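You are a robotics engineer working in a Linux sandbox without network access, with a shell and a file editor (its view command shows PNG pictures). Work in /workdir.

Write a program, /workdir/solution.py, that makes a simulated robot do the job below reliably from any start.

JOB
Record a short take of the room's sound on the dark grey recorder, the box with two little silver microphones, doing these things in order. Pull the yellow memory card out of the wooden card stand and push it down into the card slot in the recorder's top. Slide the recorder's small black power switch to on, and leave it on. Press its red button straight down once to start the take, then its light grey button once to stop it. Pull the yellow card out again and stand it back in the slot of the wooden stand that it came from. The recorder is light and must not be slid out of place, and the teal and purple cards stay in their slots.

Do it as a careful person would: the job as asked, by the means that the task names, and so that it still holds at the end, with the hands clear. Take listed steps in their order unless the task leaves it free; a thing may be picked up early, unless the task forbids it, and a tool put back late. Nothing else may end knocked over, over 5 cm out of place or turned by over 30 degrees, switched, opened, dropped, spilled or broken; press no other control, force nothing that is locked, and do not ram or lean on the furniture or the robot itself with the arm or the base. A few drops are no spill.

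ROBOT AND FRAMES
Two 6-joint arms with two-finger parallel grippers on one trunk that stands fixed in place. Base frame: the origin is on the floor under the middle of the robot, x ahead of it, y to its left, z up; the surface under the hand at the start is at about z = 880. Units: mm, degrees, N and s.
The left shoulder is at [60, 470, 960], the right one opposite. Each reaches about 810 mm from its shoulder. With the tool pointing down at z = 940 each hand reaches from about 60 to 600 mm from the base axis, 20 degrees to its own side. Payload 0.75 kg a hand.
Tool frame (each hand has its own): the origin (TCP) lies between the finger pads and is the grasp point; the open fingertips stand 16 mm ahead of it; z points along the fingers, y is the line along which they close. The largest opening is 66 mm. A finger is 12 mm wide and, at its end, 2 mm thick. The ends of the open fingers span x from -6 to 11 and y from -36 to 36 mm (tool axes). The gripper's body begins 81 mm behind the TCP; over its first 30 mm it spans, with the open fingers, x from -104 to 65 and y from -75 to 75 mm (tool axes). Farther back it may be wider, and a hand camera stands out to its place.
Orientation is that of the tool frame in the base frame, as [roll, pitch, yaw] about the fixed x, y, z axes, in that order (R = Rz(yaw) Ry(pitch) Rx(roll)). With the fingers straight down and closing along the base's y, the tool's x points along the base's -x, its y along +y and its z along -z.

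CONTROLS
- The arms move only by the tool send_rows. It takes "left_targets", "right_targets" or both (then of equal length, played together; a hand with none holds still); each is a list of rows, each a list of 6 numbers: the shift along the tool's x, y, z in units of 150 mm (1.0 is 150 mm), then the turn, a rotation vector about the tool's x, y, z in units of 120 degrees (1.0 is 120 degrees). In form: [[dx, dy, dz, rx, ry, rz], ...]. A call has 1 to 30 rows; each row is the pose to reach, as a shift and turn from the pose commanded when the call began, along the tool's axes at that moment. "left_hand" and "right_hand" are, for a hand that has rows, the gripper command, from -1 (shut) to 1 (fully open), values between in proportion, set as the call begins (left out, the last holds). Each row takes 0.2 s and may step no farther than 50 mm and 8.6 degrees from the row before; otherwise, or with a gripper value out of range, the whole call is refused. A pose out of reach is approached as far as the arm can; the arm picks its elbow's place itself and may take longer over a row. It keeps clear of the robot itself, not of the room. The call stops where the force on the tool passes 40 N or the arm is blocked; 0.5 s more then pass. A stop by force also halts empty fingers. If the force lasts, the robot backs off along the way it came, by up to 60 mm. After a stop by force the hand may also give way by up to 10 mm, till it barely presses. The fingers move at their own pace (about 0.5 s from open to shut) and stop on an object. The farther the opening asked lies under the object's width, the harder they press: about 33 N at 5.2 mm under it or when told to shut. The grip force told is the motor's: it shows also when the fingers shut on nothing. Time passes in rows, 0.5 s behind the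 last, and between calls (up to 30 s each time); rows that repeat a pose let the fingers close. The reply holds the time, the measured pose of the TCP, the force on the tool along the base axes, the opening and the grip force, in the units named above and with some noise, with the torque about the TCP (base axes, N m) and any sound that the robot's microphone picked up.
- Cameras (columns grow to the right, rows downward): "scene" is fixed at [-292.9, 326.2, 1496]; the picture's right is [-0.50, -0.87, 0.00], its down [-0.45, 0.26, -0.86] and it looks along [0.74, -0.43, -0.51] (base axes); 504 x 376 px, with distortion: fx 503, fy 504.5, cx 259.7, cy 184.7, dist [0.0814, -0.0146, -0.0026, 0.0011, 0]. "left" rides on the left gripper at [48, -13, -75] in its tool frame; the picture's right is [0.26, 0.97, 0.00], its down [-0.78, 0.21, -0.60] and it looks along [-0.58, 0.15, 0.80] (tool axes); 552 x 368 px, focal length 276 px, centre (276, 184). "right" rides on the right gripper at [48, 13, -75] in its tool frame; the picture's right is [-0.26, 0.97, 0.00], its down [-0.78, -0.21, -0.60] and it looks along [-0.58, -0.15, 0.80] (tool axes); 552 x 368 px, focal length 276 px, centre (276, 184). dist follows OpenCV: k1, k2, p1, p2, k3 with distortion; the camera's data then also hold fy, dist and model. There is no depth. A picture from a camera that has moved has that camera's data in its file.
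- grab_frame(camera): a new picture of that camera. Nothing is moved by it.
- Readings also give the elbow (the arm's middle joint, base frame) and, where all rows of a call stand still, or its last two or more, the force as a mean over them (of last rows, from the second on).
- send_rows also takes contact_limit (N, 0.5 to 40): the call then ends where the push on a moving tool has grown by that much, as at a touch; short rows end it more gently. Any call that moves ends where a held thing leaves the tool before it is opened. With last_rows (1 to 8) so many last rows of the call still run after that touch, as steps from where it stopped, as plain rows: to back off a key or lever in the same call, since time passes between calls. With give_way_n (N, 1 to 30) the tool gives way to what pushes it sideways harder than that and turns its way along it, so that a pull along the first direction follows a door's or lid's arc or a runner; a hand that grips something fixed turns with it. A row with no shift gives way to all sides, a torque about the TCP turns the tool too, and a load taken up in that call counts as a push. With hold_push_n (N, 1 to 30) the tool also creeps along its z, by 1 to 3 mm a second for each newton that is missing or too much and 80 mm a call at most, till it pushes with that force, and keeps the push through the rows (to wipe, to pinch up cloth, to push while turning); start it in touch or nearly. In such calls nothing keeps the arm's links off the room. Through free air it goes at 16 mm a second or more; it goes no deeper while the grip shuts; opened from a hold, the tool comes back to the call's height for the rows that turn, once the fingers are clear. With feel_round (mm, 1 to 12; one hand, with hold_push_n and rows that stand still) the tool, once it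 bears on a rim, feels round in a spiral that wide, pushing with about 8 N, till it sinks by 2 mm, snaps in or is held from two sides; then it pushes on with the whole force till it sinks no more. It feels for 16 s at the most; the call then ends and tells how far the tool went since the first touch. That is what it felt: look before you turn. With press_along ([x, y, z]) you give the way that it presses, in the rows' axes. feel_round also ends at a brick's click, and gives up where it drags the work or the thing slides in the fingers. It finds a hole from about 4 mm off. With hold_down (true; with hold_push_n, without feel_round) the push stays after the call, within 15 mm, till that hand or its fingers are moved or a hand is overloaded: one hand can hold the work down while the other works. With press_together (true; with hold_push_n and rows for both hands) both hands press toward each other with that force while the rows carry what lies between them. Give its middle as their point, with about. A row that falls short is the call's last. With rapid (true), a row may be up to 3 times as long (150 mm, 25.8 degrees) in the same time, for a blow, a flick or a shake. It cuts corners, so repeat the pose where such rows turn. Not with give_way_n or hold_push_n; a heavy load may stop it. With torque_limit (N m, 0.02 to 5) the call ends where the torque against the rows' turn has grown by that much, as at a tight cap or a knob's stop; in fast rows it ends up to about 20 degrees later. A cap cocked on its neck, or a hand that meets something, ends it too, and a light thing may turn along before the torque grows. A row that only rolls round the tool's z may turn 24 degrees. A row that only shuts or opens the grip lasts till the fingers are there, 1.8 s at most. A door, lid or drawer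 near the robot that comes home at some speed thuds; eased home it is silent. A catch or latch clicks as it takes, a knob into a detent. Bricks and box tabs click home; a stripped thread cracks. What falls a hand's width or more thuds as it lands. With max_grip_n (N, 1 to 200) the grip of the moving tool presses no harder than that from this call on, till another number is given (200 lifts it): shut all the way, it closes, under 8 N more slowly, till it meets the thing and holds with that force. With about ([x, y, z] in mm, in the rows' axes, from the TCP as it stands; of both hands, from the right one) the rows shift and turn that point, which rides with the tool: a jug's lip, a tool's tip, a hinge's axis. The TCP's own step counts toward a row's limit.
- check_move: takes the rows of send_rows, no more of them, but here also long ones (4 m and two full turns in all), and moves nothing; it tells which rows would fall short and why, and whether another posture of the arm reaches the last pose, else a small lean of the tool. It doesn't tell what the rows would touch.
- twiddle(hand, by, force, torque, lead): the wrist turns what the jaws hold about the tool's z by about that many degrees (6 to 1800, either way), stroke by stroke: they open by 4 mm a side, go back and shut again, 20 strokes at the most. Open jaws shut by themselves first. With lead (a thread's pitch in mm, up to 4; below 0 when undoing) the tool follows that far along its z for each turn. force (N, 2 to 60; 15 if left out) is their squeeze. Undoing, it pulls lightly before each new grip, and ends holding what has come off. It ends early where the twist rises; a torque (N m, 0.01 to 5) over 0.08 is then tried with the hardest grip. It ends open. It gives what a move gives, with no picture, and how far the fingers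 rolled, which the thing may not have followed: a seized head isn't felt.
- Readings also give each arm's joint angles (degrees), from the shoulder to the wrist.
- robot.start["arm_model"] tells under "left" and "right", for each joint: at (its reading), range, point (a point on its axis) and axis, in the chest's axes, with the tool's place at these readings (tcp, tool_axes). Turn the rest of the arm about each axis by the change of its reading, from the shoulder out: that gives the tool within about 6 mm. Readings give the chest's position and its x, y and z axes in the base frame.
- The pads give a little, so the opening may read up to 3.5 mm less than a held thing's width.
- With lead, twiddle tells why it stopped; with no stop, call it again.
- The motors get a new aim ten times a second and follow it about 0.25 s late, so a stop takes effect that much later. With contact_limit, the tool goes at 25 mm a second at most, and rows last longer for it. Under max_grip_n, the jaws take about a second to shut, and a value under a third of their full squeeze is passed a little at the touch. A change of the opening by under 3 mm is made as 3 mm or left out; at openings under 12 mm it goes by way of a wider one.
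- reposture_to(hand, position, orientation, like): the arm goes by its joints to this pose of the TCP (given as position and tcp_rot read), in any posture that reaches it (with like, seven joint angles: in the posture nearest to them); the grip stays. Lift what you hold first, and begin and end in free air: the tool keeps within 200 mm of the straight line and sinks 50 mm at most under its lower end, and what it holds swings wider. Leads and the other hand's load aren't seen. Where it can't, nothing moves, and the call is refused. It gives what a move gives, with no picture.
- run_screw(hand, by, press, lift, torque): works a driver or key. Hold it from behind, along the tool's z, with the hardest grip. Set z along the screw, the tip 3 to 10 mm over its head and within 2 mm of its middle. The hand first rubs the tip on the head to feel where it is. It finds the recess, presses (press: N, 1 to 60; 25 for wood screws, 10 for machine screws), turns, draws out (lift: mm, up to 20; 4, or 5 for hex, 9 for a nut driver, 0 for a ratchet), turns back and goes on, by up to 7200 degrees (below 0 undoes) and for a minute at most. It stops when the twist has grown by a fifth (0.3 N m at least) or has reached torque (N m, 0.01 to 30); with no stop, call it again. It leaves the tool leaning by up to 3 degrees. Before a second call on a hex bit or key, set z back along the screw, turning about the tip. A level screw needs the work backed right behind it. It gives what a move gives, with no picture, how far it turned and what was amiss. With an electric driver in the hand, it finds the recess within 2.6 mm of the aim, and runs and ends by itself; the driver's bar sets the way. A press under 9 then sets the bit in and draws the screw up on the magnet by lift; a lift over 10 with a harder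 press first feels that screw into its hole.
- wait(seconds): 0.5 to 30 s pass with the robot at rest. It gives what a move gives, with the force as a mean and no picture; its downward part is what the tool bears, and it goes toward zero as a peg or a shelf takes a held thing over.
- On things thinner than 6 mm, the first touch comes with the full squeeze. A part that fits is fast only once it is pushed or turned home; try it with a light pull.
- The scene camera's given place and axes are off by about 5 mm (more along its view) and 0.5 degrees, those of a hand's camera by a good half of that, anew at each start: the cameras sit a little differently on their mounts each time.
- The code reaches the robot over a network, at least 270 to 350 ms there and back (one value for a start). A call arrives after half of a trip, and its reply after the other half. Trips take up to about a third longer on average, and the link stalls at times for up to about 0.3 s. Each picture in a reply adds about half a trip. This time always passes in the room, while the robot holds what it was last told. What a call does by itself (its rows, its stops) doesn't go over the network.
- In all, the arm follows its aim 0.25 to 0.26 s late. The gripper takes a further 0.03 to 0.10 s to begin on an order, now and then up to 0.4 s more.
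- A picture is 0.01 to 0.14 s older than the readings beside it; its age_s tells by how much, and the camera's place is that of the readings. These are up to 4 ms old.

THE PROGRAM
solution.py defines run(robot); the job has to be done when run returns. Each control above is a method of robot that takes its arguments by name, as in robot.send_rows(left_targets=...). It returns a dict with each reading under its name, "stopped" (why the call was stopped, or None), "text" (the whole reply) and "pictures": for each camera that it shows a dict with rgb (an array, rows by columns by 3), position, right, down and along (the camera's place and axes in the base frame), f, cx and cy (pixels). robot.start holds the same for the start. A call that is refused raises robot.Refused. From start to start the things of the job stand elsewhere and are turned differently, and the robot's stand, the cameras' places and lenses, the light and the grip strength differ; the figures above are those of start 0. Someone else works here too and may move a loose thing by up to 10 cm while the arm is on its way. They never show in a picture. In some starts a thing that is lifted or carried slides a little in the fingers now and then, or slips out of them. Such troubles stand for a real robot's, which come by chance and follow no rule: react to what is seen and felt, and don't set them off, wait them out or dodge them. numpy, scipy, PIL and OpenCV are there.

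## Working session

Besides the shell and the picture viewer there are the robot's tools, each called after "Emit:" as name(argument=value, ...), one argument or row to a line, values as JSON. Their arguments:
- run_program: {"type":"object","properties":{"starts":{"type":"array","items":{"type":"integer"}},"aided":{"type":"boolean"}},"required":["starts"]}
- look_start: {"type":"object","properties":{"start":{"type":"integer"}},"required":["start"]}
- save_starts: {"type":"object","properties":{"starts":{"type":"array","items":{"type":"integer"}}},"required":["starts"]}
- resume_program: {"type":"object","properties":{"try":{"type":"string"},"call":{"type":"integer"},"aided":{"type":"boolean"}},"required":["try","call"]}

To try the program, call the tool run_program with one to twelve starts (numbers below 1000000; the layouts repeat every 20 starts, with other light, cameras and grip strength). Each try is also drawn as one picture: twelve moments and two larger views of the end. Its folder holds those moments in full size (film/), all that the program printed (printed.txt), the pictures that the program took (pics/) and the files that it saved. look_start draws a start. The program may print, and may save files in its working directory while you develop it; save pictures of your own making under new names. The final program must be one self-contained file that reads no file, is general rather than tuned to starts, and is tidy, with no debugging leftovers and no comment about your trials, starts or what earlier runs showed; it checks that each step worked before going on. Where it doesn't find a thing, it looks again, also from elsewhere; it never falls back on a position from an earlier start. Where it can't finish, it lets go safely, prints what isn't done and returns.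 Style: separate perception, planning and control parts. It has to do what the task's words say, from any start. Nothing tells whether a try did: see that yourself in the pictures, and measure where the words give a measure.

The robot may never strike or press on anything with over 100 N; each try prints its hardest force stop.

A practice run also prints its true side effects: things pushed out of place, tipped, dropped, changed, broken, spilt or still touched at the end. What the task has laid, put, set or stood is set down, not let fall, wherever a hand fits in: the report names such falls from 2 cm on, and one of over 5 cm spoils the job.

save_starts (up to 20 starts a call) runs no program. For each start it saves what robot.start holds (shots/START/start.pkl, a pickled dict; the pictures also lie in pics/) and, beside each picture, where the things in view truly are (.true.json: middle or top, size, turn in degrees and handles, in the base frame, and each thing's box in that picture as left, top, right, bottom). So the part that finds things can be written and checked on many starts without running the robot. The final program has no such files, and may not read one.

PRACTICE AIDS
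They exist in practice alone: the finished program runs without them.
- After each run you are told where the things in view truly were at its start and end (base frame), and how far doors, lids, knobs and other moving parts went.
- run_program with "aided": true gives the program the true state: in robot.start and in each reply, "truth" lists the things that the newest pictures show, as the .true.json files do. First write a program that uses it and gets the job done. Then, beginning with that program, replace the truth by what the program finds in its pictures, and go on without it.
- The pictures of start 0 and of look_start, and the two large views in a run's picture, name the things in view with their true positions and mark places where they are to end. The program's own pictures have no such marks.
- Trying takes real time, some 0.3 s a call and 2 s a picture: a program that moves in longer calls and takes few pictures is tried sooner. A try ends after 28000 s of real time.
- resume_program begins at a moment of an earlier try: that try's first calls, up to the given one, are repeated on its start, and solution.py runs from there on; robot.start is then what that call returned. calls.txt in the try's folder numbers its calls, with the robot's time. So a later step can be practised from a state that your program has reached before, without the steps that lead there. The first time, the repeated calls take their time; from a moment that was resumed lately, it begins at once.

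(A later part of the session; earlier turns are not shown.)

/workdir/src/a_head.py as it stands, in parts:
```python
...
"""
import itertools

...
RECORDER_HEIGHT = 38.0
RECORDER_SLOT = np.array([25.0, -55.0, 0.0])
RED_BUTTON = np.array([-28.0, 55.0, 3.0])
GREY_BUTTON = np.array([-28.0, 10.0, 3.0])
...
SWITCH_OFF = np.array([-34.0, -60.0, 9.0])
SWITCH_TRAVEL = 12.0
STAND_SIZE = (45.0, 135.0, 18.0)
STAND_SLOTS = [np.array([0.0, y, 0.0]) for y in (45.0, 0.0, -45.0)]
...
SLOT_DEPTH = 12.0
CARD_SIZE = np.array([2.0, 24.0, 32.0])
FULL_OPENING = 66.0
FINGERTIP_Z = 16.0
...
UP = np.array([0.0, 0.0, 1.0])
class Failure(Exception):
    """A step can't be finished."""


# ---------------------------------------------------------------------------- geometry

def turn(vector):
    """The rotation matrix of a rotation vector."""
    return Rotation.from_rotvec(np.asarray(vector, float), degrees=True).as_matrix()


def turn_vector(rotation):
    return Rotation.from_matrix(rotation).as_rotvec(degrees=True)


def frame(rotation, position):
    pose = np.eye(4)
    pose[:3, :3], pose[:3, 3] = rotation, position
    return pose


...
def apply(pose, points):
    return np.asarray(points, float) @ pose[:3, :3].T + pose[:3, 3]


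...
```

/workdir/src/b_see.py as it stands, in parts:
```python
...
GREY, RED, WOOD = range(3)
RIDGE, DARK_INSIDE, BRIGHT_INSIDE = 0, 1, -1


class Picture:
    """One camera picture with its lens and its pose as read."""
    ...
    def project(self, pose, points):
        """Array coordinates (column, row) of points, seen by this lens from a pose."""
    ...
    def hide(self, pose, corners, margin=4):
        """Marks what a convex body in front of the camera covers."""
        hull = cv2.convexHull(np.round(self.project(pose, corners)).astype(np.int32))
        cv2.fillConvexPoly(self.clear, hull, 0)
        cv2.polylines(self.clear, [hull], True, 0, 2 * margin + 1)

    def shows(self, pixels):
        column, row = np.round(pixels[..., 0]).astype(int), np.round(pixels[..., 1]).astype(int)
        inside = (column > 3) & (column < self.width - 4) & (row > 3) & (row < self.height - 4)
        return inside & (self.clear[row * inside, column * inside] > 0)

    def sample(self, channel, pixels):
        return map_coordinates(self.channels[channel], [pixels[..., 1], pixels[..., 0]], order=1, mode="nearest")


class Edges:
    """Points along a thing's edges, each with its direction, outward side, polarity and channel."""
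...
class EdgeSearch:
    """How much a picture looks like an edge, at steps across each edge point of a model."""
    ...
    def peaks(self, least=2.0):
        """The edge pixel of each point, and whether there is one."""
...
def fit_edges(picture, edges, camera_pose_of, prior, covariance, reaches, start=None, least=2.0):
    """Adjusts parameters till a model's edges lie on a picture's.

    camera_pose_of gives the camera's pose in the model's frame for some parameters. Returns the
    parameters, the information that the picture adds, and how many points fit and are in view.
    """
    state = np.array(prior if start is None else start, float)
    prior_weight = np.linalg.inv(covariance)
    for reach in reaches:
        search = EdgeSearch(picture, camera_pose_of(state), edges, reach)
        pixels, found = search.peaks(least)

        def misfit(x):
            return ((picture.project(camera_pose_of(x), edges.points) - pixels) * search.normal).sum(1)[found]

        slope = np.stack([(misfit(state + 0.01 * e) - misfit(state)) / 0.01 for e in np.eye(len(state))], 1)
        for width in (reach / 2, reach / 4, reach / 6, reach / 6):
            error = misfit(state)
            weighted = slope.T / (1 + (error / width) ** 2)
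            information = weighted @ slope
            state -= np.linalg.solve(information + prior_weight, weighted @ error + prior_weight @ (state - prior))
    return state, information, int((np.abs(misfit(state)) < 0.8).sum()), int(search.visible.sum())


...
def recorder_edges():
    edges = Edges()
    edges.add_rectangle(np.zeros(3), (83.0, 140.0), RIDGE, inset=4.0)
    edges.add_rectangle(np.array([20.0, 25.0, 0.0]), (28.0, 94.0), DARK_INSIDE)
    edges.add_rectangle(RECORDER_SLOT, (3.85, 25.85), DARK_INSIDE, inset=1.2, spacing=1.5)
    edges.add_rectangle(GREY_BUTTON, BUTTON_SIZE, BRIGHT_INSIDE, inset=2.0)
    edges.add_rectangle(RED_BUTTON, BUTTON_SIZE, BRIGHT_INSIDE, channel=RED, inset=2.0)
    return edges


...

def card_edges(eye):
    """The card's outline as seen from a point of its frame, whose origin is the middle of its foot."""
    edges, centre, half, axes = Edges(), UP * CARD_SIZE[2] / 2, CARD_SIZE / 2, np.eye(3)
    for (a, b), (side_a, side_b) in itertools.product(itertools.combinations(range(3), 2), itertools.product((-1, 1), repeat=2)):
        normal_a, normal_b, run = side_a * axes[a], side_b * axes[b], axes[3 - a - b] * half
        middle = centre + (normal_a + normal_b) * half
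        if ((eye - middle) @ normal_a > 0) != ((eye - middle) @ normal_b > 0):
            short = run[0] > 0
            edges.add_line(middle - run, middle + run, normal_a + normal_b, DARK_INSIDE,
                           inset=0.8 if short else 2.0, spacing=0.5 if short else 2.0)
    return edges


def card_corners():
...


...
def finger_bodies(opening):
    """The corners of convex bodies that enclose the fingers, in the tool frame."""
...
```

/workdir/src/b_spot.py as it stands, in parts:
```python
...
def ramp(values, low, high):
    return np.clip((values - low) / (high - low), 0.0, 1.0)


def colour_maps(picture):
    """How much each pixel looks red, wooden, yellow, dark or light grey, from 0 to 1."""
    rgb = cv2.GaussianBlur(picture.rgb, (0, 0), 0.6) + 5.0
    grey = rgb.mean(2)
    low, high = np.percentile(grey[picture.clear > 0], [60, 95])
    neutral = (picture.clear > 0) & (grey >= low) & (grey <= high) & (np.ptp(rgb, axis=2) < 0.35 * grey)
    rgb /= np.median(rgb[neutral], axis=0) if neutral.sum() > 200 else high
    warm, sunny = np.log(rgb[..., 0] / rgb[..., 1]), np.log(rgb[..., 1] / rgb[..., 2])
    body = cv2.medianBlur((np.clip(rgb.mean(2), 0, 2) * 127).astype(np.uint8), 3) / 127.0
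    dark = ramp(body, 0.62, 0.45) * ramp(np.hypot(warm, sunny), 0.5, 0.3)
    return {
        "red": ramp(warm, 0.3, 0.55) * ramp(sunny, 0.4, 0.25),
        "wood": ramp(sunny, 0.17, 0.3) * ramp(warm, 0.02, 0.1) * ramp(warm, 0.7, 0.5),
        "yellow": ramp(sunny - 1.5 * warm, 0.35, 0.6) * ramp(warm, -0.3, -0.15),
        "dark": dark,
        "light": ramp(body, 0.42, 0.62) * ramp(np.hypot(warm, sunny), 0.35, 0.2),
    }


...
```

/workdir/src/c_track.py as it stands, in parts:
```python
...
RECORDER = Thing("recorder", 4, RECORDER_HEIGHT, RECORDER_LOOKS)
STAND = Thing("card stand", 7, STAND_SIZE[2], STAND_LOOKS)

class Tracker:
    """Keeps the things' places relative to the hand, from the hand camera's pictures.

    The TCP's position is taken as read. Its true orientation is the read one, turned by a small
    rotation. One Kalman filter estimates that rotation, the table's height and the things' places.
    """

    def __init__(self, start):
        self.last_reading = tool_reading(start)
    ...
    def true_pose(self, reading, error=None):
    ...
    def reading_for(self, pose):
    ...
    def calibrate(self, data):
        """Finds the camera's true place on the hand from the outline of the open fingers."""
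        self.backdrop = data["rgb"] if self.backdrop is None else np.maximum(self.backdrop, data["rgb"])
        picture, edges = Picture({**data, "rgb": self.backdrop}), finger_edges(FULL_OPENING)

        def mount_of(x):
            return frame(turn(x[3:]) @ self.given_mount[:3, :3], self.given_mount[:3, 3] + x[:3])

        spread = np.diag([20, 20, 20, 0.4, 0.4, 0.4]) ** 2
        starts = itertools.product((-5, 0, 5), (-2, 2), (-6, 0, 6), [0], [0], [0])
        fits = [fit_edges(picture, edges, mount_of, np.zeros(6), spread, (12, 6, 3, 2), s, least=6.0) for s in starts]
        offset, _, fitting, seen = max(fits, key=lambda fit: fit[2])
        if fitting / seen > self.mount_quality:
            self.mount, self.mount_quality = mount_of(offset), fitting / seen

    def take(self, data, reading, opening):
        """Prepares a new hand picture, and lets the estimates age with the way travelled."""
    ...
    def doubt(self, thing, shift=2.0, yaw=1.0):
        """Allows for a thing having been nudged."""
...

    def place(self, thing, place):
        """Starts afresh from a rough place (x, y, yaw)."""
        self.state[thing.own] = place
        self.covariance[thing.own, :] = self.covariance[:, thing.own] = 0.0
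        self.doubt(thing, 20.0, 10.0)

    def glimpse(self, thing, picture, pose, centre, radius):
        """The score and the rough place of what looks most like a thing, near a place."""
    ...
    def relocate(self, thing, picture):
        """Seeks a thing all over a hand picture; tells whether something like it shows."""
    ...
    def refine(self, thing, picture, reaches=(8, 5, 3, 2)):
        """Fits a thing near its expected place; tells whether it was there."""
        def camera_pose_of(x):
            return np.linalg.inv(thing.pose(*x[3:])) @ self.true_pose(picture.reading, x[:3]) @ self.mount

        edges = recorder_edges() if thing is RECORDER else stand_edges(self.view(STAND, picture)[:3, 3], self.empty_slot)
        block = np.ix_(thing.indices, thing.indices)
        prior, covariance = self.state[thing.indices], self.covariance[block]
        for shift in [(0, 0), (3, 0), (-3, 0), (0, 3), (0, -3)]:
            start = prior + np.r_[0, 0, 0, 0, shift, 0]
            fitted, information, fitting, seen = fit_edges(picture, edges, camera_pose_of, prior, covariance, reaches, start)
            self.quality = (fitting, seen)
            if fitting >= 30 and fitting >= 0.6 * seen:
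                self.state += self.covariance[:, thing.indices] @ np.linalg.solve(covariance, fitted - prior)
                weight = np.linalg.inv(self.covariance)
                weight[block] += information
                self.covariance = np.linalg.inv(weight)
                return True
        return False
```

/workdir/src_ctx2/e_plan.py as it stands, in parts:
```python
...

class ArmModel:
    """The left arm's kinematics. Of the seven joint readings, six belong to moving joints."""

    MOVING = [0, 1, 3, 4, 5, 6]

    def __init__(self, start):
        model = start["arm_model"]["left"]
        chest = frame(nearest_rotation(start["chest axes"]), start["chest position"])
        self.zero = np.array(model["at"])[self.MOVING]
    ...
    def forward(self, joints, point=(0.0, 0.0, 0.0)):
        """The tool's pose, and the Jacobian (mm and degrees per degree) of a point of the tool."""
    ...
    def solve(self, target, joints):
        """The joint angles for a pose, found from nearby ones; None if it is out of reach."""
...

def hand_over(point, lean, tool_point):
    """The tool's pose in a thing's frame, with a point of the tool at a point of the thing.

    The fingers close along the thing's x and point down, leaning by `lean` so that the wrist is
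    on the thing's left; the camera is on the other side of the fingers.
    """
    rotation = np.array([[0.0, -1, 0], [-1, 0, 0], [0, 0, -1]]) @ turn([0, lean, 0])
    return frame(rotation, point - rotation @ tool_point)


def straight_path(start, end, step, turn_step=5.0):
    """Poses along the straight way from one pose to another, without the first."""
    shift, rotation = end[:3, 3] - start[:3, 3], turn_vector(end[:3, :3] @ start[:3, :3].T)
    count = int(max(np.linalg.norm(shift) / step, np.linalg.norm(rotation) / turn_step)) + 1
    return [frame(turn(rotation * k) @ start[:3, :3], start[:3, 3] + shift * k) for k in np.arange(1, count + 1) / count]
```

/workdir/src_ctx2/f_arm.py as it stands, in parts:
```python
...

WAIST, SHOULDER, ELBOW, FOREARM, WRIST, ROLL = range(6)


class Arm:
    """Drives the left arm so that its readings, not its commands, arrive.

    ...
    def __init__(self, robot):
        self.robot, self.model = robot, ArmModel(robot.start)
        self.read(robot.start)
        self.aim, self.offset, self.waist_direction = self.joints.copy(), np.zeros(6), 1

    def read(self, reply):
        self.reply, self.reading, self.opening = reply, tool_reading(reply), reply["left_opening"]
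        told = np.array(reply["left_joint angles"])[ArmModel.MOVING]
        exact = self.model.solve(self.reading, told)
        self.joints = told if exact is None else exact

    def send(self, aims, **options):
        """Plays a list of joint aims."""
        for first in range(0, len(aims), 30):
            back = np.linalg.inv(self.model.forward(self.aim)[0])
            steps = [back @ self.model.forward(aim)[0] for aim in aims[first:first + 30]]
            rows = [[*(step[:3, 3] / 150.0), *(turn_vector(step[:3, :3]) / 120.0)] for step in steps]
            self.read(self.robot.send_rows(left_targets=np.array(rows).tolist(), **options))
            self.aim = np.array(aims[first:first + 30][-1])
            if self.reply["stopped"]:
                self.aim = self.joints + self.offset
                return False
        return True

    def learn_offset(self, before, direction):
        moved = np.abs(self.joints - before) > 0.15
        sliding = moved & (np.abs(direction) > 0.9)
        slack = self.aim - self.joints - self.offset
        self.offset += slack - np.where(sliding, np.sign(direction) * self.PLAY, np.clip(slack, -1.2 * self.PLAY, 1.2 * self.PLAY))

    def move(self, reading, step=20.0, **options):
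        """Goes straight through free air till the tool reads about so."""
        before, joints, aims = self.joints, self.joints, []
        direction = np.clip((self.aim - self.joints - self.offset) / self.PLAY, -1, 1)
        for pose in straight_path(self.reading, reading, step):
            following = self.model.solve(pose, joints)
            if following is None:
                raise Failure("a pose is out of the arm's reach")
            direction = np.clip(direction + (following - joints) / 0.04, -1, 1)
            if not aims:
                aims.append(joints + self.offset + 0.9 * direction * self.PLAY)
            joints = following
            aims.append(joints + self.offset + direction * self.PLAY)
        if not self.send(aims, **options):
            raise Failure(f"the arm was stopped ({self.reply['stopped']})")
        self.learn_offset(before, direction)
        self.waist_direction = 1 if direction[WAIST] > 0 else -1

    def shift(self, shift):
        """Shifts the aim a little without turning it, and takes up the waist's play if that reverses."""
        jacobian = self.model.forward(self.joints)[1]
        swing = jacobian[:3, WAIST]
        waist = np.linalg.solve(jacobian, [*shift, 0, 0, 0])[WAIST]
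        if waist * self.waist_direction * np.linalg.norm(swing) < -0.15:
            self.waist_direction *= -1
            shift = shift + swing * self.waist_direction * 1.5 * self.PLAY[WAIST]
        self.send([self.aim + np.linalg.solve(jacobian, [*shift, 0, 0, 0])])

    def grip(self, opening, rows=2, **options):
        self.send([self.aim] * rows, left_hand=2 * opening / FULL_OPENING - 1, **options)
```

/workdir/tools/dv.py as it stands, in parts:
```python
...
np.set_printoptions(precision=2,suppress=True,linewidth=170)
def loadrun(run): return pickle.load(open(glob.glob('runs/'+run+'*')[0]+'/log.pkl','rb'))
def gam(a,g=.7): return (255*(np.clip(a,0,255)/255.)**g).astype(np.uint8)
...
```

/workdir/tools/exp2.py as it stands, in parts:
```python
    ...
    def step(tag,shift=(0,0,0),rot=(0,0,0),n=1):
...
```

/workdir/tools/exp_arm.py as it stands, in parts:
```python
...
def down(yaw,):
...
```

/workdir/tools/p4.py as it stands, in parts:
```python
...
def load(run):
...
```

```bash
cd /workdir; python - <<'E'
p='/workdir/src/b_see.py';s=open(p).read()
s=s.replace("""    parameters, the information that the picture adds, and how many points fit and are in view.""","""    parameters, the information that the picture adds, and which points fit and are in view.""")
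s=s.replace("""    return state, information, int((np.abs(misfit(state)) < 0.8).sum()), int(search.visible.sum())""",
"""    fitting = found.copy()
    fitting[found] = np.abs(misfit(state)) < 0.8
    return Fit(state, information, fitting, search.visible)""")
s=s.replace('''RIDGE, DARK_INSIDE, BRIGHT_INSIDE = 0, 1, -1
''','''RIDGE, DARK_INSIDE, BRIGHT_INSIDE = 0, 1, -1
Fit = collections.namedtuple("Fit", "state information fitting seen")
''')
s=s.replace('''def card_edges(eye):
    """The card's outline as seen from a point of its frame, whose origin is the middle of its foot."""
    edges, centre, half, axes = Edges(), UP * CARD_SIZE[2] / 2, CARD_SIZE / 2, np.eye(3)''','''def card_edges(eye, blur=0.12):
    """The card's outline as seen from a point of its frame, whose origin is the middle of its foot."""
    edges, centre, half, axes = Edges(), UP * CARD_SIZE[2] / 2, CARD_SIZE / 2 - blur, np.eye(3)''')
open(p,'w').write(s)
p='/workdir/src/a_head.py';s=open(p).read()
s=s.replace("import itertools","import collections\nimport itertools")
s=s.replace("RED_BUTTON = ","DISPLAY, DISPLAY_SIZE = np.array([20.0, 25.0, 0.0]), (28.0, 94.0)\nRED_BUTTON = ")
s=s.replace('''    """A step can't be finished."""
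''','''    """A step can't be finished."""


class Setback(Failure):
    """A step went wrong in a way that another try may mend."""
''')
s=s.replace("UP = np","FINGERTIP = np.array([3.0, 0.0, FINGERTIP_Z])\nFINGERTIP_CORNER = np.array([-1.5, 0.0, FINGERTIP_Z])\nUP = np")
open(p,'w').write(s)
p='/workdir/src/b_see.py';s=open(p).read()
s=s.replace("np.array([20.0, 25.0, 0.0]), (28.0, 94.0), DARK_INSIDE","DISPLAY, DISPLAY_SIZE, DARK_INSIDE")
open(p,'w').write(s)
p='/workdir/src/c_track.py';s=open(p).read()
s=s.replace('''        offset, _, fitting, seen = max(fits, key=lambda fit: fit[2])
        if fitting / seen > self.mount_quality:
            self.mount, self.mount_quality = mount_of(offset), fitting / seen
''','''        best = max(fits, key=lambda fit: fit.fitting.sum())
        if best.fitting.sum() / best.seen.sum() > self.mount_quality:
            self.mount, self.mount_quality = mount_of(best.state), best.fitting.sum() / best.seen.sum()
''')
a=s.index("            fitted, information, fitting, seen = fit_edges");b=s.index("                weight = np.linalg.inv(self.cov")
s=s[:a]+'''            fit = fit_edges(picture, edges, camera_pose_of, prior, covariance, reaches, start)
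            self.quality = (int(fit.fitting.sum()), int(fit.seen.sum()))
            if convinces(fit, edges):
                self.state += self.covariance[:, thing.indices] @ np.linalg.solve(covariance, fit.state - prior)
'''+s[b:]
s=s.replace("weight[block] += information","weight[block] += fit.information")
s=s.replace('''class Tracker:''','''def convinces(fit, edges):
    """Whether most edge points in view fit, also among those that tell x alone and y alone."""
    across = np.abs(edges.outward[:, 0]) > 0.5
    return (fit.fitting.sum() >= max(30, 0.6 * fit.seen.sum())
            and all(fit.fitting[part].sum() >= 0.5 * fit.seen[part].sum() - 2 for part in (across, ~across)))


class Tracker:''')
s=s.replace('''    def place(self, thing, place):''','''    def is_sure(self, thing):
        return self.covariance[thing.own, thing.own].max() < 6.0 ** 2

    def place(self, thing, place):''')
open(p,'w').write(s)
E
cat > src/d_read.py <<'E'
# ---------------------------------------------------------------------------- perception: card, switch, display

def grid(centre, first, second, size, cell):
    """Points that cover a rectangle spanned by two axes."""
    along_first, along_second = (np.arange(-length / 2, length / 2 + cell / 2, cell) for length in size)
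    return centre + along_first[:, None, None] * np.eye(3)[first] + along_second[None, :, None] * np.eye(3)[second]


def colour_share(picture, view, colour, points):
    """How much of a colour shows at some points; what is hidden counts as none."""
    pixels = picture.project(view, points)
    values = map_coordinates(colour_maps(picture)[colour], [pixels[..., 1], pixels[..., 0]], order=1)
    return float((values * picture.shows(pixels)).mean())


def yellow_share(picture, view, slot):
    """How yellow it is where the label of a card standing in a slot would be."""
    return colour_share(picture, view, "yellow", grid(slot + [-1.0, 0.0, 9.0], 1, 2, (14.0, 10.0), 1.0))


def switch_travel(picture, view):
    """How far the white stripe on the power switch stands from off; None if it doesn't show."""
    cell, margin = 0.2, 4.0
    pixels = picture.project(view, grid(SWITCH_OFF + [SWITCH_TRAVEL / 2, 0, 0], 0, 1, (SWITCH_TRAVEL + 2 * margin, 6.0), cell))
    profile = np.median(picture.sample(GREY, pixels), axis=1)
    ridge = gaussian_filter1d(profile, 3.0) - gaussian_filter1d(profile, 12.0)
    peak = ridge.argmax()
    return peak * cell - margin if picture.shows(pixels[peak]).all() and ridge[peak] > 15.0 else None


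def display_image(picture, view):
    """The display's brightness, seen squarely; NaN where it is hidden."""
    pixels = picture.project(view, grid(DISPLAY, 0, 1, np.subtract(DISPLAY_SIZE, 6.0), 0.5))
    return np.where(picture.shows(pixels), cv2.GaussianBlur(picture.sample(RED, pixels), (0, 0), 1.5), np.nan)


def display_is_lit(picture, view):
    return colour_share(picture, view, "amber", grid(DISPLAY, 0, 1, np.subtract(DISPLAY_SIZE, 6.0), 2.0)) > 0.15


def likeness(first, second):
    """The correlation of two display images."""
    shown = np.isfinite(first + second)
    if shown.mean() < 0.5:
        raise Setback("the display is hidden")
    return float(np.corrcoef(first[shown], second[shown])[0, 1])


class HeldCard:
    """The card's pose in the tool frame. Between the pads it can only slide and roll in its own plane."""

    def __init__(self, pose):
        self.pose = pose.copy()
        self.pose[1, 3] = 0.0

    @property
    def foot(self):
        return self.pose[:3, 3]

    @property
    def lean(self):
        """The tool's lean at which the card stands upright."""
        return float(np.degrees(np.arctan2(self.pose[0, 2], -self.pose[2, 2])))

    def unmasked(self, data, mount):
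        """A picture in which the fingers are masked, but not the card's end in the gap between them."""
        picture = Picture(data)
        for body in finger_bodies(CARD_SIZE[0] - 1.0):
            picture.hide(mount, body, margin=2)
        end = picture.project(mount, apply(self.pose, [0.0, CARD_SIZE[1] / 2, CARD_SIZE[2]]))
        cv2.ellipse(picture.clear, np.round(end).astype(int).tolist(), (4, 20), 10, 0, 360, 1, -1)
        return picture

    def measure(self, data, mount):
        """Fits the card's outline against a plain background; tells whether that worked."""
        picture = self.unmasked(data, mount)
        pivot = apply(np.linalg.inv(self.pose), FINGERTIP - [0, 0, 4]) * [0, 1, 1]

        def pose_of(x):
            rotation = turn([x[3], 0.0, 0.0])
            return self.pose @ frame(rotation, x[:3] + pivot - rotation @ pivot)

        def view_of(x):
            return np.linalg.inv(pose_of(x)) @ mount

        def fit_from(state):
            for reaches in ((6, 4), (3, 2)):
                edges = card_edges(view_of(state)[:3, 3])
                fit = fit_edges(picture, edges, view_of, np.zeros(4), np.diag([0.4, 6, 5, 15]) ** 2, reaches, state, least=4.0)
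                state = fit.state
            ends = np.abs(edges.along[:, 0]) > 0.5
            return fit.fitting.sum() / max(fit.seen.sum(), 20) + 0.1 * fit.fitting[ends].sum(), fit

        starts = [(0, 0, 0, 0), *itertools.product([0], (-5, -2.5, 0, 2.5, 5), (-5, 0), (-20, -10, 0, 10, 20))]
        best_score, best = 0.0, None
        for start in starts:
            score, fit = fit_from(np.array(start, float))
            if score > best_score + 0.05:
                best_score, best = score, fit
            if best_score > 1.4:
                break
        self.quality = (round(best_score, 2), None if best is None else best.state)
        if best_score < 0.95:
            return False
        self.pose = pose_of(best.state)
        return True

    def is_unmoved(self, data, mount):
        """Whether the ends of the card's top still show where they did."""
        view = np.linalg.inv(self.pose) @ mount
        edges = card_edges(view[:3, 3])
        search = EdgeSearch(self.unmasked(data, mount), view, edges, 1.5)
        ends = (np.abs(edges.along[:, 0]) > 0.5) & search.visible
        return not ends.any() or search.peaks()[1][ends].mean() >= 0.5


E
python - <<'E'
p='/workdir/src/b_spot.py';s=open(p).read()
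s=s.replace('''        "dark": dark,''','''        "amber": ramp(sunny, 0.5, 0.7) * ramp(warm, 0.0, 0.1),
        "dark": dark,''').replace("red, wooden, yellow, dark","red, wooden, yellow, amber, dark")
open(p,'w').write(s)
p='/workdir/src/e_plan.py';s=open(p).read()
a=s.index("def hand_over");b=s.index("def straight_path")
s=s[:a]+'''def hand_over(point, lean, tool_point=FINGERTIP, tilt=0.0):
    """The tool's pose in a thing's frame, with a point of the tool at a point of the thing.

    The fingers close along the thing's x and point down. They lean by `lean` so that the wrist is
    on the thing's left, which brings it nearer to the shoulder, and by `tilt` towards its front.
    """
    rotation = turn([0, -tilt, 0]) @ np.array([[0.0, -1, 0], [-1, 0, 0], [0, 0, -1]]) @ turn([0, lean, 0])
    return frame(rotation, point - rotation @ tool_point)


def least_lean(model, joints, reading_at, least):
    """The least lean at which the arm reaches a pose with the elbow well bent."""
    for lean in np.arange(least, MOST_LEAN, 2.0):
        solution = model.solve(reading_at(lean), joints)
        if solution is not None and solution[ELBOW] > 38.0:
            return lean
    return MOST_LEAN


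def joint_path(model, joints, poses):
    """The joint angles along some poses, bridging those out of reach on the way; None if the last one is."""
    known = {0: joints}
    for index, pose in enumerate(poses, 1):
        solution = model.solve(pose, known[max(known)])
        if solution is not None:
            known[index] = solution
    if len(poses) not in known:
        return None
    return np.transpose([np.interp(np.arange(len(poses)) + 1, list(known), angles) for angles in zip(*known.values())])


'''+s[b:]
s=s.replace('''class ArmModel:''','''WAIST, SHOULDER, ELBOW, FOREARM, WRIST, ROLL = range(6)
MOST_LEAN = 36.0


class ArmModel:''')
open(p,'w').write(s)
p='/workdir/src/f_arm.py';s=open(p).read()
s=s.replace('''WAIST, SHOULDER, ELBOW, FOREARM, WRIST, ROLL = range(6)


''','')
a=s.index("    def move(");b=s.index("    def shift(")
s=s[:a]+'''    def reaches(self, reading):
        return self.model.solve(reading, self.joints) is not None

    def move(self, reading, step=20.0, opening=None):
        """Goes straight through free air till the tool reads about so."""
        before = self.joints
        path = joint_path(self.model, before, straight_path(self.reading, reading, step))
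        if path is None:
            raise Setback("a pose is out of the arm's reach")
        direction, aims = np.clip((self.aim - before - self.offset) / self.PLAY, -1, 1), []
        for joints, following in zip([before, *path], path):
            direction = np.clip(direction + (following - joints) / 0.04, -1, 1)
            if not aims:
                aims.append(joints + self.offset + 0.9 * direction * self.PLAY)
            aims.append(following + self.offset + direction * self.PLAY)
        self.send(aims, opening)
        self.learn_offset(before, direction)
        self.waist_direction = 1 if direction[WAIST] > 0 else -1

'''+s[b:]
a=s.index("    def send(");b=s.index("    def learn_offset(")
s=s[:a]+'''    def send(self, aims, opening=None, **options):
        """Plays a list of joint aims."""
        if opening is not None:
            options["left_hand"] = 2 * opening / FULL_OPENING - 1
        for first in range(0, len(aims), 30):
            back = np.linalg.inv(self.model.forward(self.aim)[0])
            steps = [back @ self.model.forward(aim)[0] for aim in aims[first:first + 30]]
            rows = [[*(step[:3, 3] / 150.0), *(turn_vector(step[:3, :3]) / 120.0)] for step in steps]
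            self.read(self.robot.send_rows(left_targets=np.array(rows).tolist(), **options))
            self.aim = np.array(aims[first:first + 30][-1])
            if self.reply["stopped"]:
                self.aim = self.joints + self.offset
                raise Setback(f"the arm was stopped ({self.reply['stopped']})")

'''+s[b:]
s=s.replace('''    def shift(self, shift):''','''    def shift(self, shift, rows=1):''')
s=s.replace('''        self.send([self.aim + np.linalg.solve(jacobian, [*shift, 0, 0, 0])])''','''        change = np.linalg.solve(jacobian, [*shift, 0, 0, 0])
        self.send([self.aim + change * (row + 1) / rows for row in range(rows)])''')
s=s.replace('''    def grip(self, opening, rows=2, **options):
        self.send([self.aim] * rows, left_hand=2 * opening / FULL_OPENING - 1, **options)''','''    def grip(self, opening, rows=3, force=200):
        self.send([self.aim] * rows, opening, max_grip_n=force)''')
s=s.replace('''        self.robot, self.model = robot, ArmModel(robot.start)
''','''        self.robot, self.model, self.clicks = robot, ArmModel(robot.start), 0
''').replace('''        told = np''','''        self.clicks += str(reply.get("heard")).count("click")
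        told = np''')
open(p,'w').write(s)
E
cat > src/g_hand.py <<'E'
class Hand:
    """Moves the hand by sight, relative to the recorder and the stand."""

    # Viewpoints as (fingertip in the thing's frame, tilt): open fingers frame the thing, shut ones stand beside it.
    OPEN_VIEWS = {RECORDER: ([-5.0, 0.0, 70.0], 0.0), STAND: ([-25.0, 15.0, 60.0], 25.0)}
    SHUT_VIEWS = {RECORDER: ([-85.0, 60.0, 70.0], 0.0), STAND: ([-50.0, 55.0, 60.0], 0.0)}
    DETOURS = [(0, 0), (-60, 0), (-20, 80), (-20, -70), (40, 0), (-80, 70), (-80, -70)]
    SAFE_HEIGHT = RECORDER_HEIGHT + 40.0

    def __init__(self, robot):
        self.robot, self.arm, self.tracker = robot, Arm(robot), Tracker(robot.start)
        self.home, self.card, self.frame_data = self.arm.reading, None, robot.start["pictures"]["left"]
        self.tracker.take(self.frame_data, self.arm.reading, self.arm.opening)

    # ---- looking

    def picture(self):
        self.frame_data = self.robot.grab_frame(camera="left")["pictures"]["left"]
        picture = self.tracker.take(self.frame_data, self.arm.reading, self.arm.opening)
        if self.card is not None:
            picture.hide(self.tracker.mount, apply(self.card.pose, card_corners()))
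        return picture

    def look(self, thing):
        """Brings a thing's place up to date; returns the picture and the camera's pose in its frame."""
        picture = self.picture()
        if not self.tracker.refine(thing, picture):
            raise Setback(f"the {thing.name} isn't where it was")
        return picture, self.tracker.view(thing, picture)

    def glance(self, thing):
        """Like look, for when the fingers may hide too much."""
        self.tracker.refine(thing, self.picture())

    def guess(self, thing):
        """Takes a thing's rough place from the scene camera; tells whether something like it shows."""
        picture = Picture(self.robot.grab_frame(camera="scene")["pictures"]["scene"])
        score, place = self.tracker.glimpse(thing, picture, picture.pose, (400.0, 150.0), 400.0)
        if score > 0.25:
            self.tracker.place(thing, place)
        return score > 0.25

    def view(self, thing, anchor, detour=(0, 0)):
        """Goes to where the hand camera has a good view of a thing that stands at a pose."""
        point, tilt = (self.OPEN_VIEWS if self.card is None else self.SHUT_VIEWS)[thing]
        point = np.add(point, [*detour, 0.0])
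        self.go_over(anchor, point, self.lean_for(anchor, point, 25.0), tilt=tilt, most_tilt=35.0,
                     opening=FULL_OPENING if self.card is None else None)

    def seek(self, thing):
        """Looks for a thing around its supposed place; returns what look does, or None."""
        supposed = self.tracker.pose(thing)
        for detour in self.DETOURS:
            anchor = supposed
            for _ in range(3):
                try:
                    self.view(thing, anchor, detour)
                except Setback:
                    break
                picture = self.picture()
                if not any(detour) and self.tracker.is_sure(thing) and self.tracker.refine(thing, picture):
                    return picture, self.tracker.view(thing, picture)
                if not self.tracker.relocate(thing, picture):
                    break
                self.tracker.refine(thing, picture, (14, 10, 6, 4, 3, 2))
                anchor, detour = self.tracker.pose(thing), (0, 0)
        return None

    def find(self, thing):
        """Seeks a thing; failing that, asks the scene camera with the arm out of its way, and seeks again."""
        sight = self.seek(thing)
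        if sight is None:
            self.go_home()
            sight = self.guess(thing) and self.seek(thing)
        if not sight:
            raise Failure(f"the {thing.name} can't be found")
        return sight

    # ---- moving

    def where(self, thing, tool_point=FINGERTIP):
        return apply(np.linalg.inv(self.tracker.pose(thing)) @ self.tracker.true_pose(self.arm.reading), tool_point)

    def lean_for(self, anchor, point, least):
        return least_lean(self.arm.model, self.arm.joints, lambda lean: self.tracker.reading_for(anchor @ hand_over(point, lean)), least)

    def go_over(self, anchor, point, lean, tool_point=FINGERTIP, tilt=0.0, most_tilt=6.0, **options):
        """Goes to a point of a frame, tilted a little more if the arm is too short otherwise."""
        for tilt in np.arange(tilt, most_tilt + 1.0, 2.0):
            reading = self.tracker.reading_for(anchor @ hand_over(np.asarray(point, float), lean, tool_point, tilt))
            if self.arm.reaches(reading):
                break
        self.arm.move(reading, **options)

    def go(self, thing, point, lean, tool_point=FINGERTIP, **options):
        self.go_over(self.tracker.pose(thing), point, lean, tool_point, **options)

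    def shift(self, thing, shift, rows=1):
        self.arm.shift(self.tracker.pose(thing)[:3, :3] @ shift, rows)

    def lower(self, thing, point, tool_point=FINGERTIP, give=np.inf):
        """Steps straight down to a point, or till the aim has gone `give` beyond something in the way."""
        here, lead = self.where(thing, tool_point), 0.0
        for _ in range(45):
            error = point - here
            if (error[2] > -0.6 and np.abs(error[:2]).max() < 0.6) or lead > give:
                break
            drop = np.clip(-error[2], 0.0, 1.2)
            self.shift(thing, [*(0.7 * error[:2]), -drop])
            height, here = here[2], self.where(thing, tool_point)
            lead = max(0.0, lead + drop - (height - here[2]))
        return here, lead

    def lift(self, height, step=6.0):
        self.arm.move(frame(np.eye(3), UP * height) @ self.arm.reading, step)

    def rise(self):
        """Goes straight up till the fingers and the card are above everything on the table."""
        tip = FINGERTIP if self.card is None else self.card.foot
        missing = self.SAFE_HEIGHT - RECORDER_HEIGHT - self.where(RECORDER, tip)[2]
        for height in np.arange(missing, 3.0, -8.0):
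            if self.arm.reaches(frame(np.eye(3), UP * height) @ self.arm.reading):
                return self.lift(height)

    def go_home(self):
        self.rise()
        point = np.array(self.OPEN_VIEWS[RECORDER][0]) + [-20.0, 40.0, 0.0]
        self.go(RECORDER, point, self.lean_for(self.tracker.pose(RECORDER), point, 15.0), most_tilt=35.0)
        self.arm.move(self.home)


E
cat > src/h_job.py <<'E'
# ---------------------------------------------------------------------------- the job

class Job:
    """The steps of the job. Each checks its own result and may be run again after a setback."""

    TRIES = 6
    PINCH = np.array([0.0, 2.0, 8.0])
    CARD_OPENING = 23.0
    PLAIN_SPOTS = [(-45.0, 45.0, 42.0), (-12.0, 20.0, 30.0), (40.0, 45.0, 42.0)]
    SLOT_SEARCH = [(0, 0), (0, 0), (0, 1), (0, -1), (1, 0), (-1, 0)]

    def __init__(self, robot):
        self.hand = Hand(robot)
        self.arm, self.tracker = self.hand.arm, self.hand.tracker
        self.stand_slot, self.idle_display, self.misses = None, None, 0

    def steps(self):
        return [("finding the recorder and the yellow card", self.survey),
                ("putting the yellow card into the recorder", self.load_card),
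                ("switching the recorder on", lambda: self.attempt(RECORDER, self.switch_on)),
                ("starting the take", lambda: self.attempt(RECORDER, self.press, RED_BUTTON, True)),
                ("stopping the take", lambda: self.attempt(RECORDER, self.press, GREY_BUTTON, False)),
                ("standing the yellow card back in its slot", self.return_card)]

    def attempt(self, thing, step, *arguments):
        """Runs a step at a thing; after a setback the hand rises, finds the thing anew and tries again."""
        for tries in range(1, self.TRIES + 1):
            try:
                return step(*arguments)
            except Setback as setback:
                if tries == self.TRIES:
                    raise
                print(f"Trying again: {setback}.")
                self.check_grip()
                self.hand.rise()
                self.tracker.doubt(thing)
                self.hand.find(thing)

    # ---- finding things

    def survey(self):
        for thing in (RECORDER, STAND):
            if not self.hand.guess(thing):
                self.tracker.place(thing, [*self.tracker.pose(RECORDER)[:2, 3], 0.0] if thing is STAND else [*self.hand.home[:2, 3], 0.0])
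        self.hand.find(RECORDER)
        self.stand_slot = self.attempt(STAND, self.yellow_slot)

    def yellow_slot(self):
        picture, view = self.hand.find(STAND)
        shares = [yellow_share(picture, view, slot) for slot in STAND_SLOTS]
        self.shares = shares
        if max(shares) < 0.3:
            raise Setback("no yellow card shows in the stand")
        return STAND_SLOTS[int(np.argmax(shares))]

    # ---- the card

    def load_card(self):
        self.attempt(STAND, self.pull_card, STAND, self.stand_slot)
        self.attempt(RECORDER, self.push_card, RECORDER, RECORDER_SLOT)

    def return_card(self):
        self.attempt(RECORDER, self.pull_card, RECORDER, RECORDER_SLOT)
        self.attempt(STAND, self.push_card, STAND, self.stand_slot)

    def card_lean(self):
        """One lean that serves both slots, since the card keeps its angle in the fingers."""
        places = ((STAND, self.stand_slot), (RECORDER, RECORDER_SLOT))
        return max(self.hand.lean_for(self.tracker.pose(thing), slot + UP * 35, 25.0) for thing, slot in places)

    def check_grip(self):
        if self.hand.card is not None and self.arm.opening < 0.3:
            self.hand.card = None
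            raise Failure("the card has slipped out of the fingers")

    def pull_card(self, thing, slot):
        hand, lean = self.hand, self.card_lean()
        if hand.card is not None:
            return
        hand.go(thing, slot + [0, 2, 50], lean, opening=FULL_OPENING)
        hand.look(thing)
        hand.go(thing, slot + [0, 2, 28], lean, opening=self.CARD_OPENING)
        hand.look(thing)
        hand.lower(thing, slot + self.PINCH + UP * 2, give=6.0)
        hand.glance(thing)
        if hand.lower(thing, slot + self.PINCH, give=6.0)[0][2] > self.PINCH[2] + 3:
            raise Setback("the fingers are blocked above the card")
        standing = self.tracker.pose(thing) @ frame(np.eye(3), slot - UP * SLOT_DEPTH)
        card = HeldCard(np.linalg.inv(self.tracker.true_pose(self.arm.reading)) @ standing)
        self.arm.grip(0.0, rows=4)
        if not 0.3 < self.arm.opening < CARD_SIZE[0] + 1.5:
            self.arm.grip(self.CARD_OPENING)
            raise Setback("the fingers didn't shut on the card")
        hand.card, self.misses = card, 0
        hand.lift(22.0, step=4.0)
        self.tracker.doubt(thing)
        self.check_grip()
        if thing is STAND:
            self.tracker.empty_slot = slot
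        hand.rise()

    def measure_card(self):
        """Holds the card over a plain place by the stand, and sees how it sits in the fingers."""
        hand = self.hand
        for spot_by_stand in self.PLAIN_SPOTS:
            lean = max(min(hand.card.lean, MOST_LEAN), hand.lean_for(self.tracker.pose(STAND), np.array(spot_by_stand) + UP * 20, 10.0))
            hand.go(STAND, spot_by_stand, lean, hand.card.foot, most_tilt=20.0)
            hand.glance(STAND)
            self.check_grip()
            if hand.card.measure(hand.frame_data, self.tracker.mount):
                return
        raise Setback("the card doesn't show clearly between the fingers")

    def push_card(self, thing, slot):
        hand = self.hand
        if hand.card is not None:
            self.measure_card()
            self.insert_card(thing, slot)
        hand.go(thing, slot + [-25, 0, 55], hand.lean_for(self.tracker.pose(thing), slot + UP * 20, 25.0),
                tilt=25.0, most_tilt=35.0, opening=FULL_OPENING)
        self.share = yellow_share(*hand.look(thing), slot)
        if self.share < 0.3:
            raise Setback(f"the yellow card doesn't show in the {thing.name}'s slot")

    def insert_card(self, thing, slot):
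        hand, foot = self.hand, self.hand.card.foot
        aim = slot + [*self.SLOT_SEARCH[self.misses % len(self.SLOT_SEARCH)], 0.0]
        lean = float(np.clip(hand.card.lean, 5.0, MOST_LEAN))
        hand.go(thing, aim + UP * 24, lean, foot)
        hand.look(thing)
        hand.go(thing, aim + UP * 12, lean, foot, step=5.0)
        hand.look(thing)
        hand.lower(thing, aim + UP * 4, foot, give=6.0)
        hand.glance(thing)
        if not hand.card.is_unmoved(hand.frame_data, self.tracker.mount) and self.misses < 2:
            self.misses += 0
            print("card moved?")
        hand.lower(thing, aim + UP * 2.5, foot, give=6.0)
        here, lead = hand.lower(thing, aim - UP * (SLOT_DEPTH + 10), foot, give=6.0)
        if here[2] > -SLOT_DEPTH + 4:
            self.misses += 1
            raise Setback(f"the card didn't go down into the {thing.name}'s slot")
        hand.shift(thing, -UP * 3.0)
        hand.shift(thing, UP * (lead + 3.0))
        hand.card = None
        self.arm.grip(self.CARD_OPENING)
        hand.lift(35.0)
        self.tracker.doubt(thing)
        if thing is STAND:
            self.tracker.empty_slot = None

    # ---- the recorder's controls

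    def control_lean(self, point):
        return self.hand.lean_for(self.tracker.pose(RECORDER), point + UP * 45, 15.0)

    def switch_on(self):
        """Pinches the switch with the fingers centred just beyond on: the front finger slides it there."""
        hand, on = self.hand, SWITCH_OFF + [SWITCH_TRAVEL + 1.2, 0.0, 0.0]
        lean = self.control_lean(on)
        hand.go(RECORDER, on + UP * 35, lean, opening=FULL_OPENING)
        travel = switch_travel(*hand.look(RECORDER))
        if travel is None or travel < SWITCH_TRAVEL - 1.0:
            hand.go(RECORDER, on + UP * 14, lean, step=5.0, opening=46.0)
            hand.look(RECORDER)
            if hand.lower(RECORDER, on - UP * 4, give=6.0)[0][2] > SWITCH_OFF[2] - 2:
                raise Setback("the fingers are blocked above the switch")
            for opening in (30.0, 20.0, 13.0, 8.0):
                self.arm.grip(opening, rows=4, force=8)
                hand.shift(RECORDER, 0.7 * (on - hand.where(RECORDER)) * [1, 1, 0])
            self.arm.grip(30.0)
            hand.lift(35.0)
            self.tracker.doubt(RECORDER)
            travel = switch_travel(*hand.look(RECORDER))
        self.travel = travel
        if travel is None or travel < SWITCH_TRAVEL - 1.5:
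            raise Setback("the switch hasn't reached on")

    def read_display(self, button):
        """Looks at the display from above a button."""
        self.hand.go(RECORDER, button + [20, 15, 55], self.control_lean(button), opening=FULL_OPENING)
        sight = self.hand.look(RECORDER)
        if not display_is_lit(*sight):
            raise Setback("the display is dark")
        return display_image(*sight)

    def is_recording(self, button):
        image = self.read_display(button)
        if self.idle_display is None:
            self.idle_display = image
        self.like = likeness(image, self.idle_display)
        return self.like < 0.55

    def press(self, button, to_record):
        """Presses a button once with the shut fingers, unless the display shows that it has been done."""
        hand, lean = self.hand, self.control_lean(button)
        if self.is_recording(button) == to_record:
            return
        hand.go(RECORDER, button + UP * 12, lean, FINGERTIP_CORNER, step=10.0, opening=0.0)
        hand.glance(RECORDER)
        hand.lower(RECORDER, button + UP * 3, FINGERTIP_CORNER, give=5.0)
        clicks = self.arm.clicks
        for depth in (9.0, 4.0, 4.0):
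            hand.shift(RECORDER, -UP * depth, rows=2)
            if self.arm.clicks > clicks:
                break
        hand.lift(22.0)
        if self.is_recording(GREY_BUTTON) != to_record:
            raise Setback("the display doesn't show that the button was pressed")

    # ---- ending

    def withdraw(self):
        """Leaves the hand empty and clear; a card that is still held is set down on the table."""
        hand = self.hand
        if hand.card is not None:
            hand.rise()
            spot_on_table = np.array([-45.0, 0.0, -STAND_SIZE[2]])
            lean = hand.lean_for(self.tracker.pose(STAND), spot_on_table + UP * 60, 15.0)
            hand.go(STAND, spot_on_table + UP * 60, lean, hand.card.foot, most_tilt=20.0)
            hand.go(STAND, spot_on_table + UP * 12, lean, hand.card.foot, most_tilt=20.0, step=6.0)
            hand.lower(STAND, spot_on_table - UP * 5, hand.card.foot, give=3.0)
            hand.card = None
        if self.arm.opening < self.CARD_OPENING:
            self.arm.grip(self.CARD_OPENING)
        hand.go_home()


def run(robot):
    job = Job(robot)
    steps = job.steps()
    try:
        while steps:
            steps[0][1]()
            steps.pop(0)
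        print("The take is recorded and the yellow card is back in the stand.")
    except (Failure, robot.Refused) as failure:
        print(f"Stopped because {failure}. Not done: {'; '.join(name for name, _ in steps)}.")
    try:
        job.withdraw()
    except (Failure, robot.Refused) as failure:
        print(f"The hand couldn't withdraw: {failure}.")
E
cat > src/z_dev.py <<'E'


# ---- dev
import pickle as _pk
class _Log:
    def __init__(s,r): s._r=r; s.start=r.start; s.calls=[]; s.notes=[]
    def __getattr__(s,n):
        f=getattr(s._r,n)
        def g(**k):
            r=f(**k); s.calls.append((n,k,{a:b for a,b in r.items() if a not in('pictures',)},{c:{a:b for a,b in p.items()} for c,p in r.get('pictures',{}).items()})); return r
        return g
_run=run
def note(*a): LOG.notes.append((len(LOG.calls),)+a)
def _wrap(cls,name,after):
    f=getattr(cls,name)
    def g(s,*a,**k):
        r=f(s,*a,**k);after(s,r,*a,**k);return r
    setattr(cls,name,g)
def _r(x,n=1): return np.round(x,n).tolist() if x is not None else None
_wrap(Tracker,'refine',lambda s,r,th,P,*a:(note('look',s.state.copy(),s.mount.copy(),P.reading.copy(),HAND.arm.opening,th is STAND,r,s.empty_slot,None if HAND.card is None else HAND.card.pose.copy()),note('t','refine',th.name[:4],r,s.quality,_r(s.state))))
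_wrap(Tracker,'relocate',lambda s,r,th,P:note('t','relocate',th.name[:4],_r(s.last_score,2),_r(s.state[th.own])))
_wrap(Tracker,'calibrate',lambda s,r,d:note('t','calib',_r(s.mount_quality,2),_r(s.mount[:3,3])))
_wrap(Hand,'guess',lambda s,r,th:note('t','guess',r,_r(s.tracker.state[th.own])))
_wrap(Hand,'lower',lambda s,r,th,p,*a,**k:note('t','lower',_r(r[0]-[p[0],p[1],0]),_r(r[1])))
_wrap(HeldCard,'measure',lambda s,r,*a:note('t','card',r,s.quality[0],_r(s.quality[1]),_r(s.foot),_r(s.lean)))
_wrap(HeldCard,'is_unmoved',lambda s,r,*a:note('t','unmoved',bool(r)))
def _wf(name):
    f=globals()[name]
    def g(*a):
        r=f(*a);note('t',name,_r(r,2));return r
    globals()[name]=g
for _n in ('yellow_share','switch_travel','likeness'): _wf(_n)
def _set(s,r,*a): globals()['HAND']=s
_wrap(Hand,'__init__',_set)
_print=print
def print(*a): note('t','PRINT',*a);_print(len(LOG.calls),*a)
def run(robot):
    global LOG
    L=LOG=_Log(robot); L.Refused=robot.Refused
    np.set_printoptions(precision=1,suppress=True,linewidth=170)
    try: _run(L)
    finally: _pk.dump((robot.start,L.calls,L.notes),open('log.pkl','wb'))
E
cat > tools/trace.py <<'E'
import sys,pickle,glob,re
# trace.py RUNGLOB [regex] [from-to]
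pat=sys.argv[2] if len(sys.argv)>2 else '.';lo,hi=map(int,sys.argv[3].split('-')) if len(sys.argv)>3 else (0,99999)
for d in sorted(glob.glob('runs/'+sys.argv[1]+'*')):
    if not glob.glob(d+'/log.pkl'): continue
    s,c,n=pickle.load(open(d+'/log.pkl','rb'));print('==',d,len(c),[x[2]['clock'] for x in c if 'clock' in x[2]][-1])
    L=[(x[0],' '.join(str(a) for a in x[2:])) for x in n if x[1]=='t']
    L+=[(i+1,'%s %s'%(k.upper(),x[2][k])) for i,x in enumerate(c) for k in('heard','stopped') if x[2].get(k)]
    for i,t in sorted(L,key=lambda a:a[0]):
        if re.search(pat,t) and lo<=i<=hi: print(i,t.replace(', ',' '))
E
tools/build.sh dev
```

```text
1180 solution.py
```

Emit:
run_program(
  starts=[0],
  aided=true,
)

```text
start 0: the program ran to its end; ended at 287 s after 239 calls; force stops 0; side effects: none; picture: runs/014_start0/film.png
truly, at the start (base frame, mm): memory card middle [424.0, 95.0, 902.0], turned -90.0 degrees; recorder's card slot top [469.0, 175.0, 906.0], turned -90.0 degrees; recorder power switch middle [410.0, 170.0, 923.0], slid to 0.0 (shut 0.0, open 12.0); recorder's red button middle [416.0, 285.0, 920.0], slid to -0.0 (shut 0.0, open 2.0); recorder's grey button middle [416.0, 240.0, 920.0], slid to -0.0 (shut 0.0, open 2.0); card stand's left slot top [424.0, 95.0, 886.0], turned -90.0 degrees; aux channel fader middle [315.0, -458.0, 939.0], slid to -0.0 (shut 0.0, open 56.0); effects channel fader middle [317.0, -489.0, 939.0], slid to -0.0 (shut 0.0, open 56.0); computer channel fader middle [314.0, -427.0, 939.0], slid to -0.0 (shut 0.0, open 56.0); keys channel fader middle [313.0, -396.0, 939.0], slid to -0.0 (shut 0.0, open 56.0); main fader middle [319.0, -550.0, 939.0], slid to -0.0 (shut 0.0,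 open 56.0); aux pan knob middle [408.0, -454.0, 951.0], turned to 135.0 degrees (shut 0.0, open 270.0); effects pan knob middle [410.0, -485.0, 951.0], turned to 135.0 degrees (shut 0.0, open 270.0); guitar channel fader middle [311.0, -365.0, 939.0], slid to -0.0 (shut 0.0, open 56.0); computer pan knob middle [407.0, -423.0, 951.0], turned to 135.0 degrees (shut 0.0, open 270.0); keys pan knob middle [406.0, -392.0, 951.0], turned to 135.0 degrees (shut 0.0, open 270.0)
truly, at the end (base frame, mm): memory card middle [424.0, 95.0, 902.0], turned -90.0 degrees; recorder's card slot top [471.0, 175.0, 906.0], turned -90.0 degrees; recorder power switch middle [424.0, 169.0, 923.0], slid to 12.0 (shut 0.0, open 12.0); recorder's red button middle [417.0, 284.0, 920.0], slid to -0.0 (shut 0.0, open 2.0); recorder's grey button middle [417.0, 239.0, 920.0], slid to -0.0 (shut 0.0, open 2.0); card stand's left slot top [424.0, 95.0, 886.0], turned -90.0 degrees; aux channel fader middle [315.0, -458.0, 939.0], slid to -0.0 (shut 0.0, open 56.0); effects channel fader middle [317.0, -489.0, 939.0], slid to -0.0 (shut 0.0, open 56.0); computer channel fader middle [314.0, -427.0, 939.0], slid to -0.0 (shut 0.0, open 56.0); keys channel fader middle [313.0, -396.0, 939.0], slid to -0.0 (shut 0.0, open 56.0); main fader middle [319.0, -550.0, 939.0], slid to -0.0 (shut 0.0, open 56.0); aux pan knob middle [408.0, -454.0, 951.0], turned to 135.0 degrees (shut 0.0, open 270.0); effects pan knob middle [410.0, -485.0, 951.0], turned to 135.0 degrees (shut 0.0, open 270.0); guitar channel fader middle [311.0, -365.0, 939.0], slid to -0.0 (shut 0.0, open 56.0); computer pan knob middle [407.0, -423.0, 951.0], turned to 135.0 degrees (shut 0.0, open 270.0); keys pan knob middle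 [406.0, -392.0, 951.0], turned to 135.0 degrees (shut 0.0, open 270.0)
truly, parts that move: recorder power switch slides from 0 (shut) to 12 (open) mm: 0 at the start, 0 to 12 on the way, 12 at the end; recorder's red button slides from 0 (shut) to 2 (open) mm: -0 at the start, -0 to 2 on the way, -0 at the end; recorder's grey button slides from 0 (shut) to 2 (open) mm: -0 at the start, -0 to 2 on the way, -0 at the end; aux channel fader slides from 0 (shut) to 56 (open) mm: -0 at the start, -0 to -0 on the way, -0 at the end; effects channel fader slides from 0 (shut) to 56 (open) mm: -0 at the start, -0 to -0 on the way, -0 at the end; computer channel fader slides from 0 (shut) to 56 (open) mm: -0 at the start, -0 to -0 on the way, -0 at the end; keys channel fader slides from 0 (shut) to 56 (open) mm: -0 at the start, -0 to -0 on the way, -0 at the end; main fader slides from 0 (shut) to 56 (open) mm: -0 at the start, -0 to -0 on the way, -0 at the end
65 Trying again: the card didn't go down into the recorder's slot.
237 The take is recorded and the yellow card is back in the stand.
```

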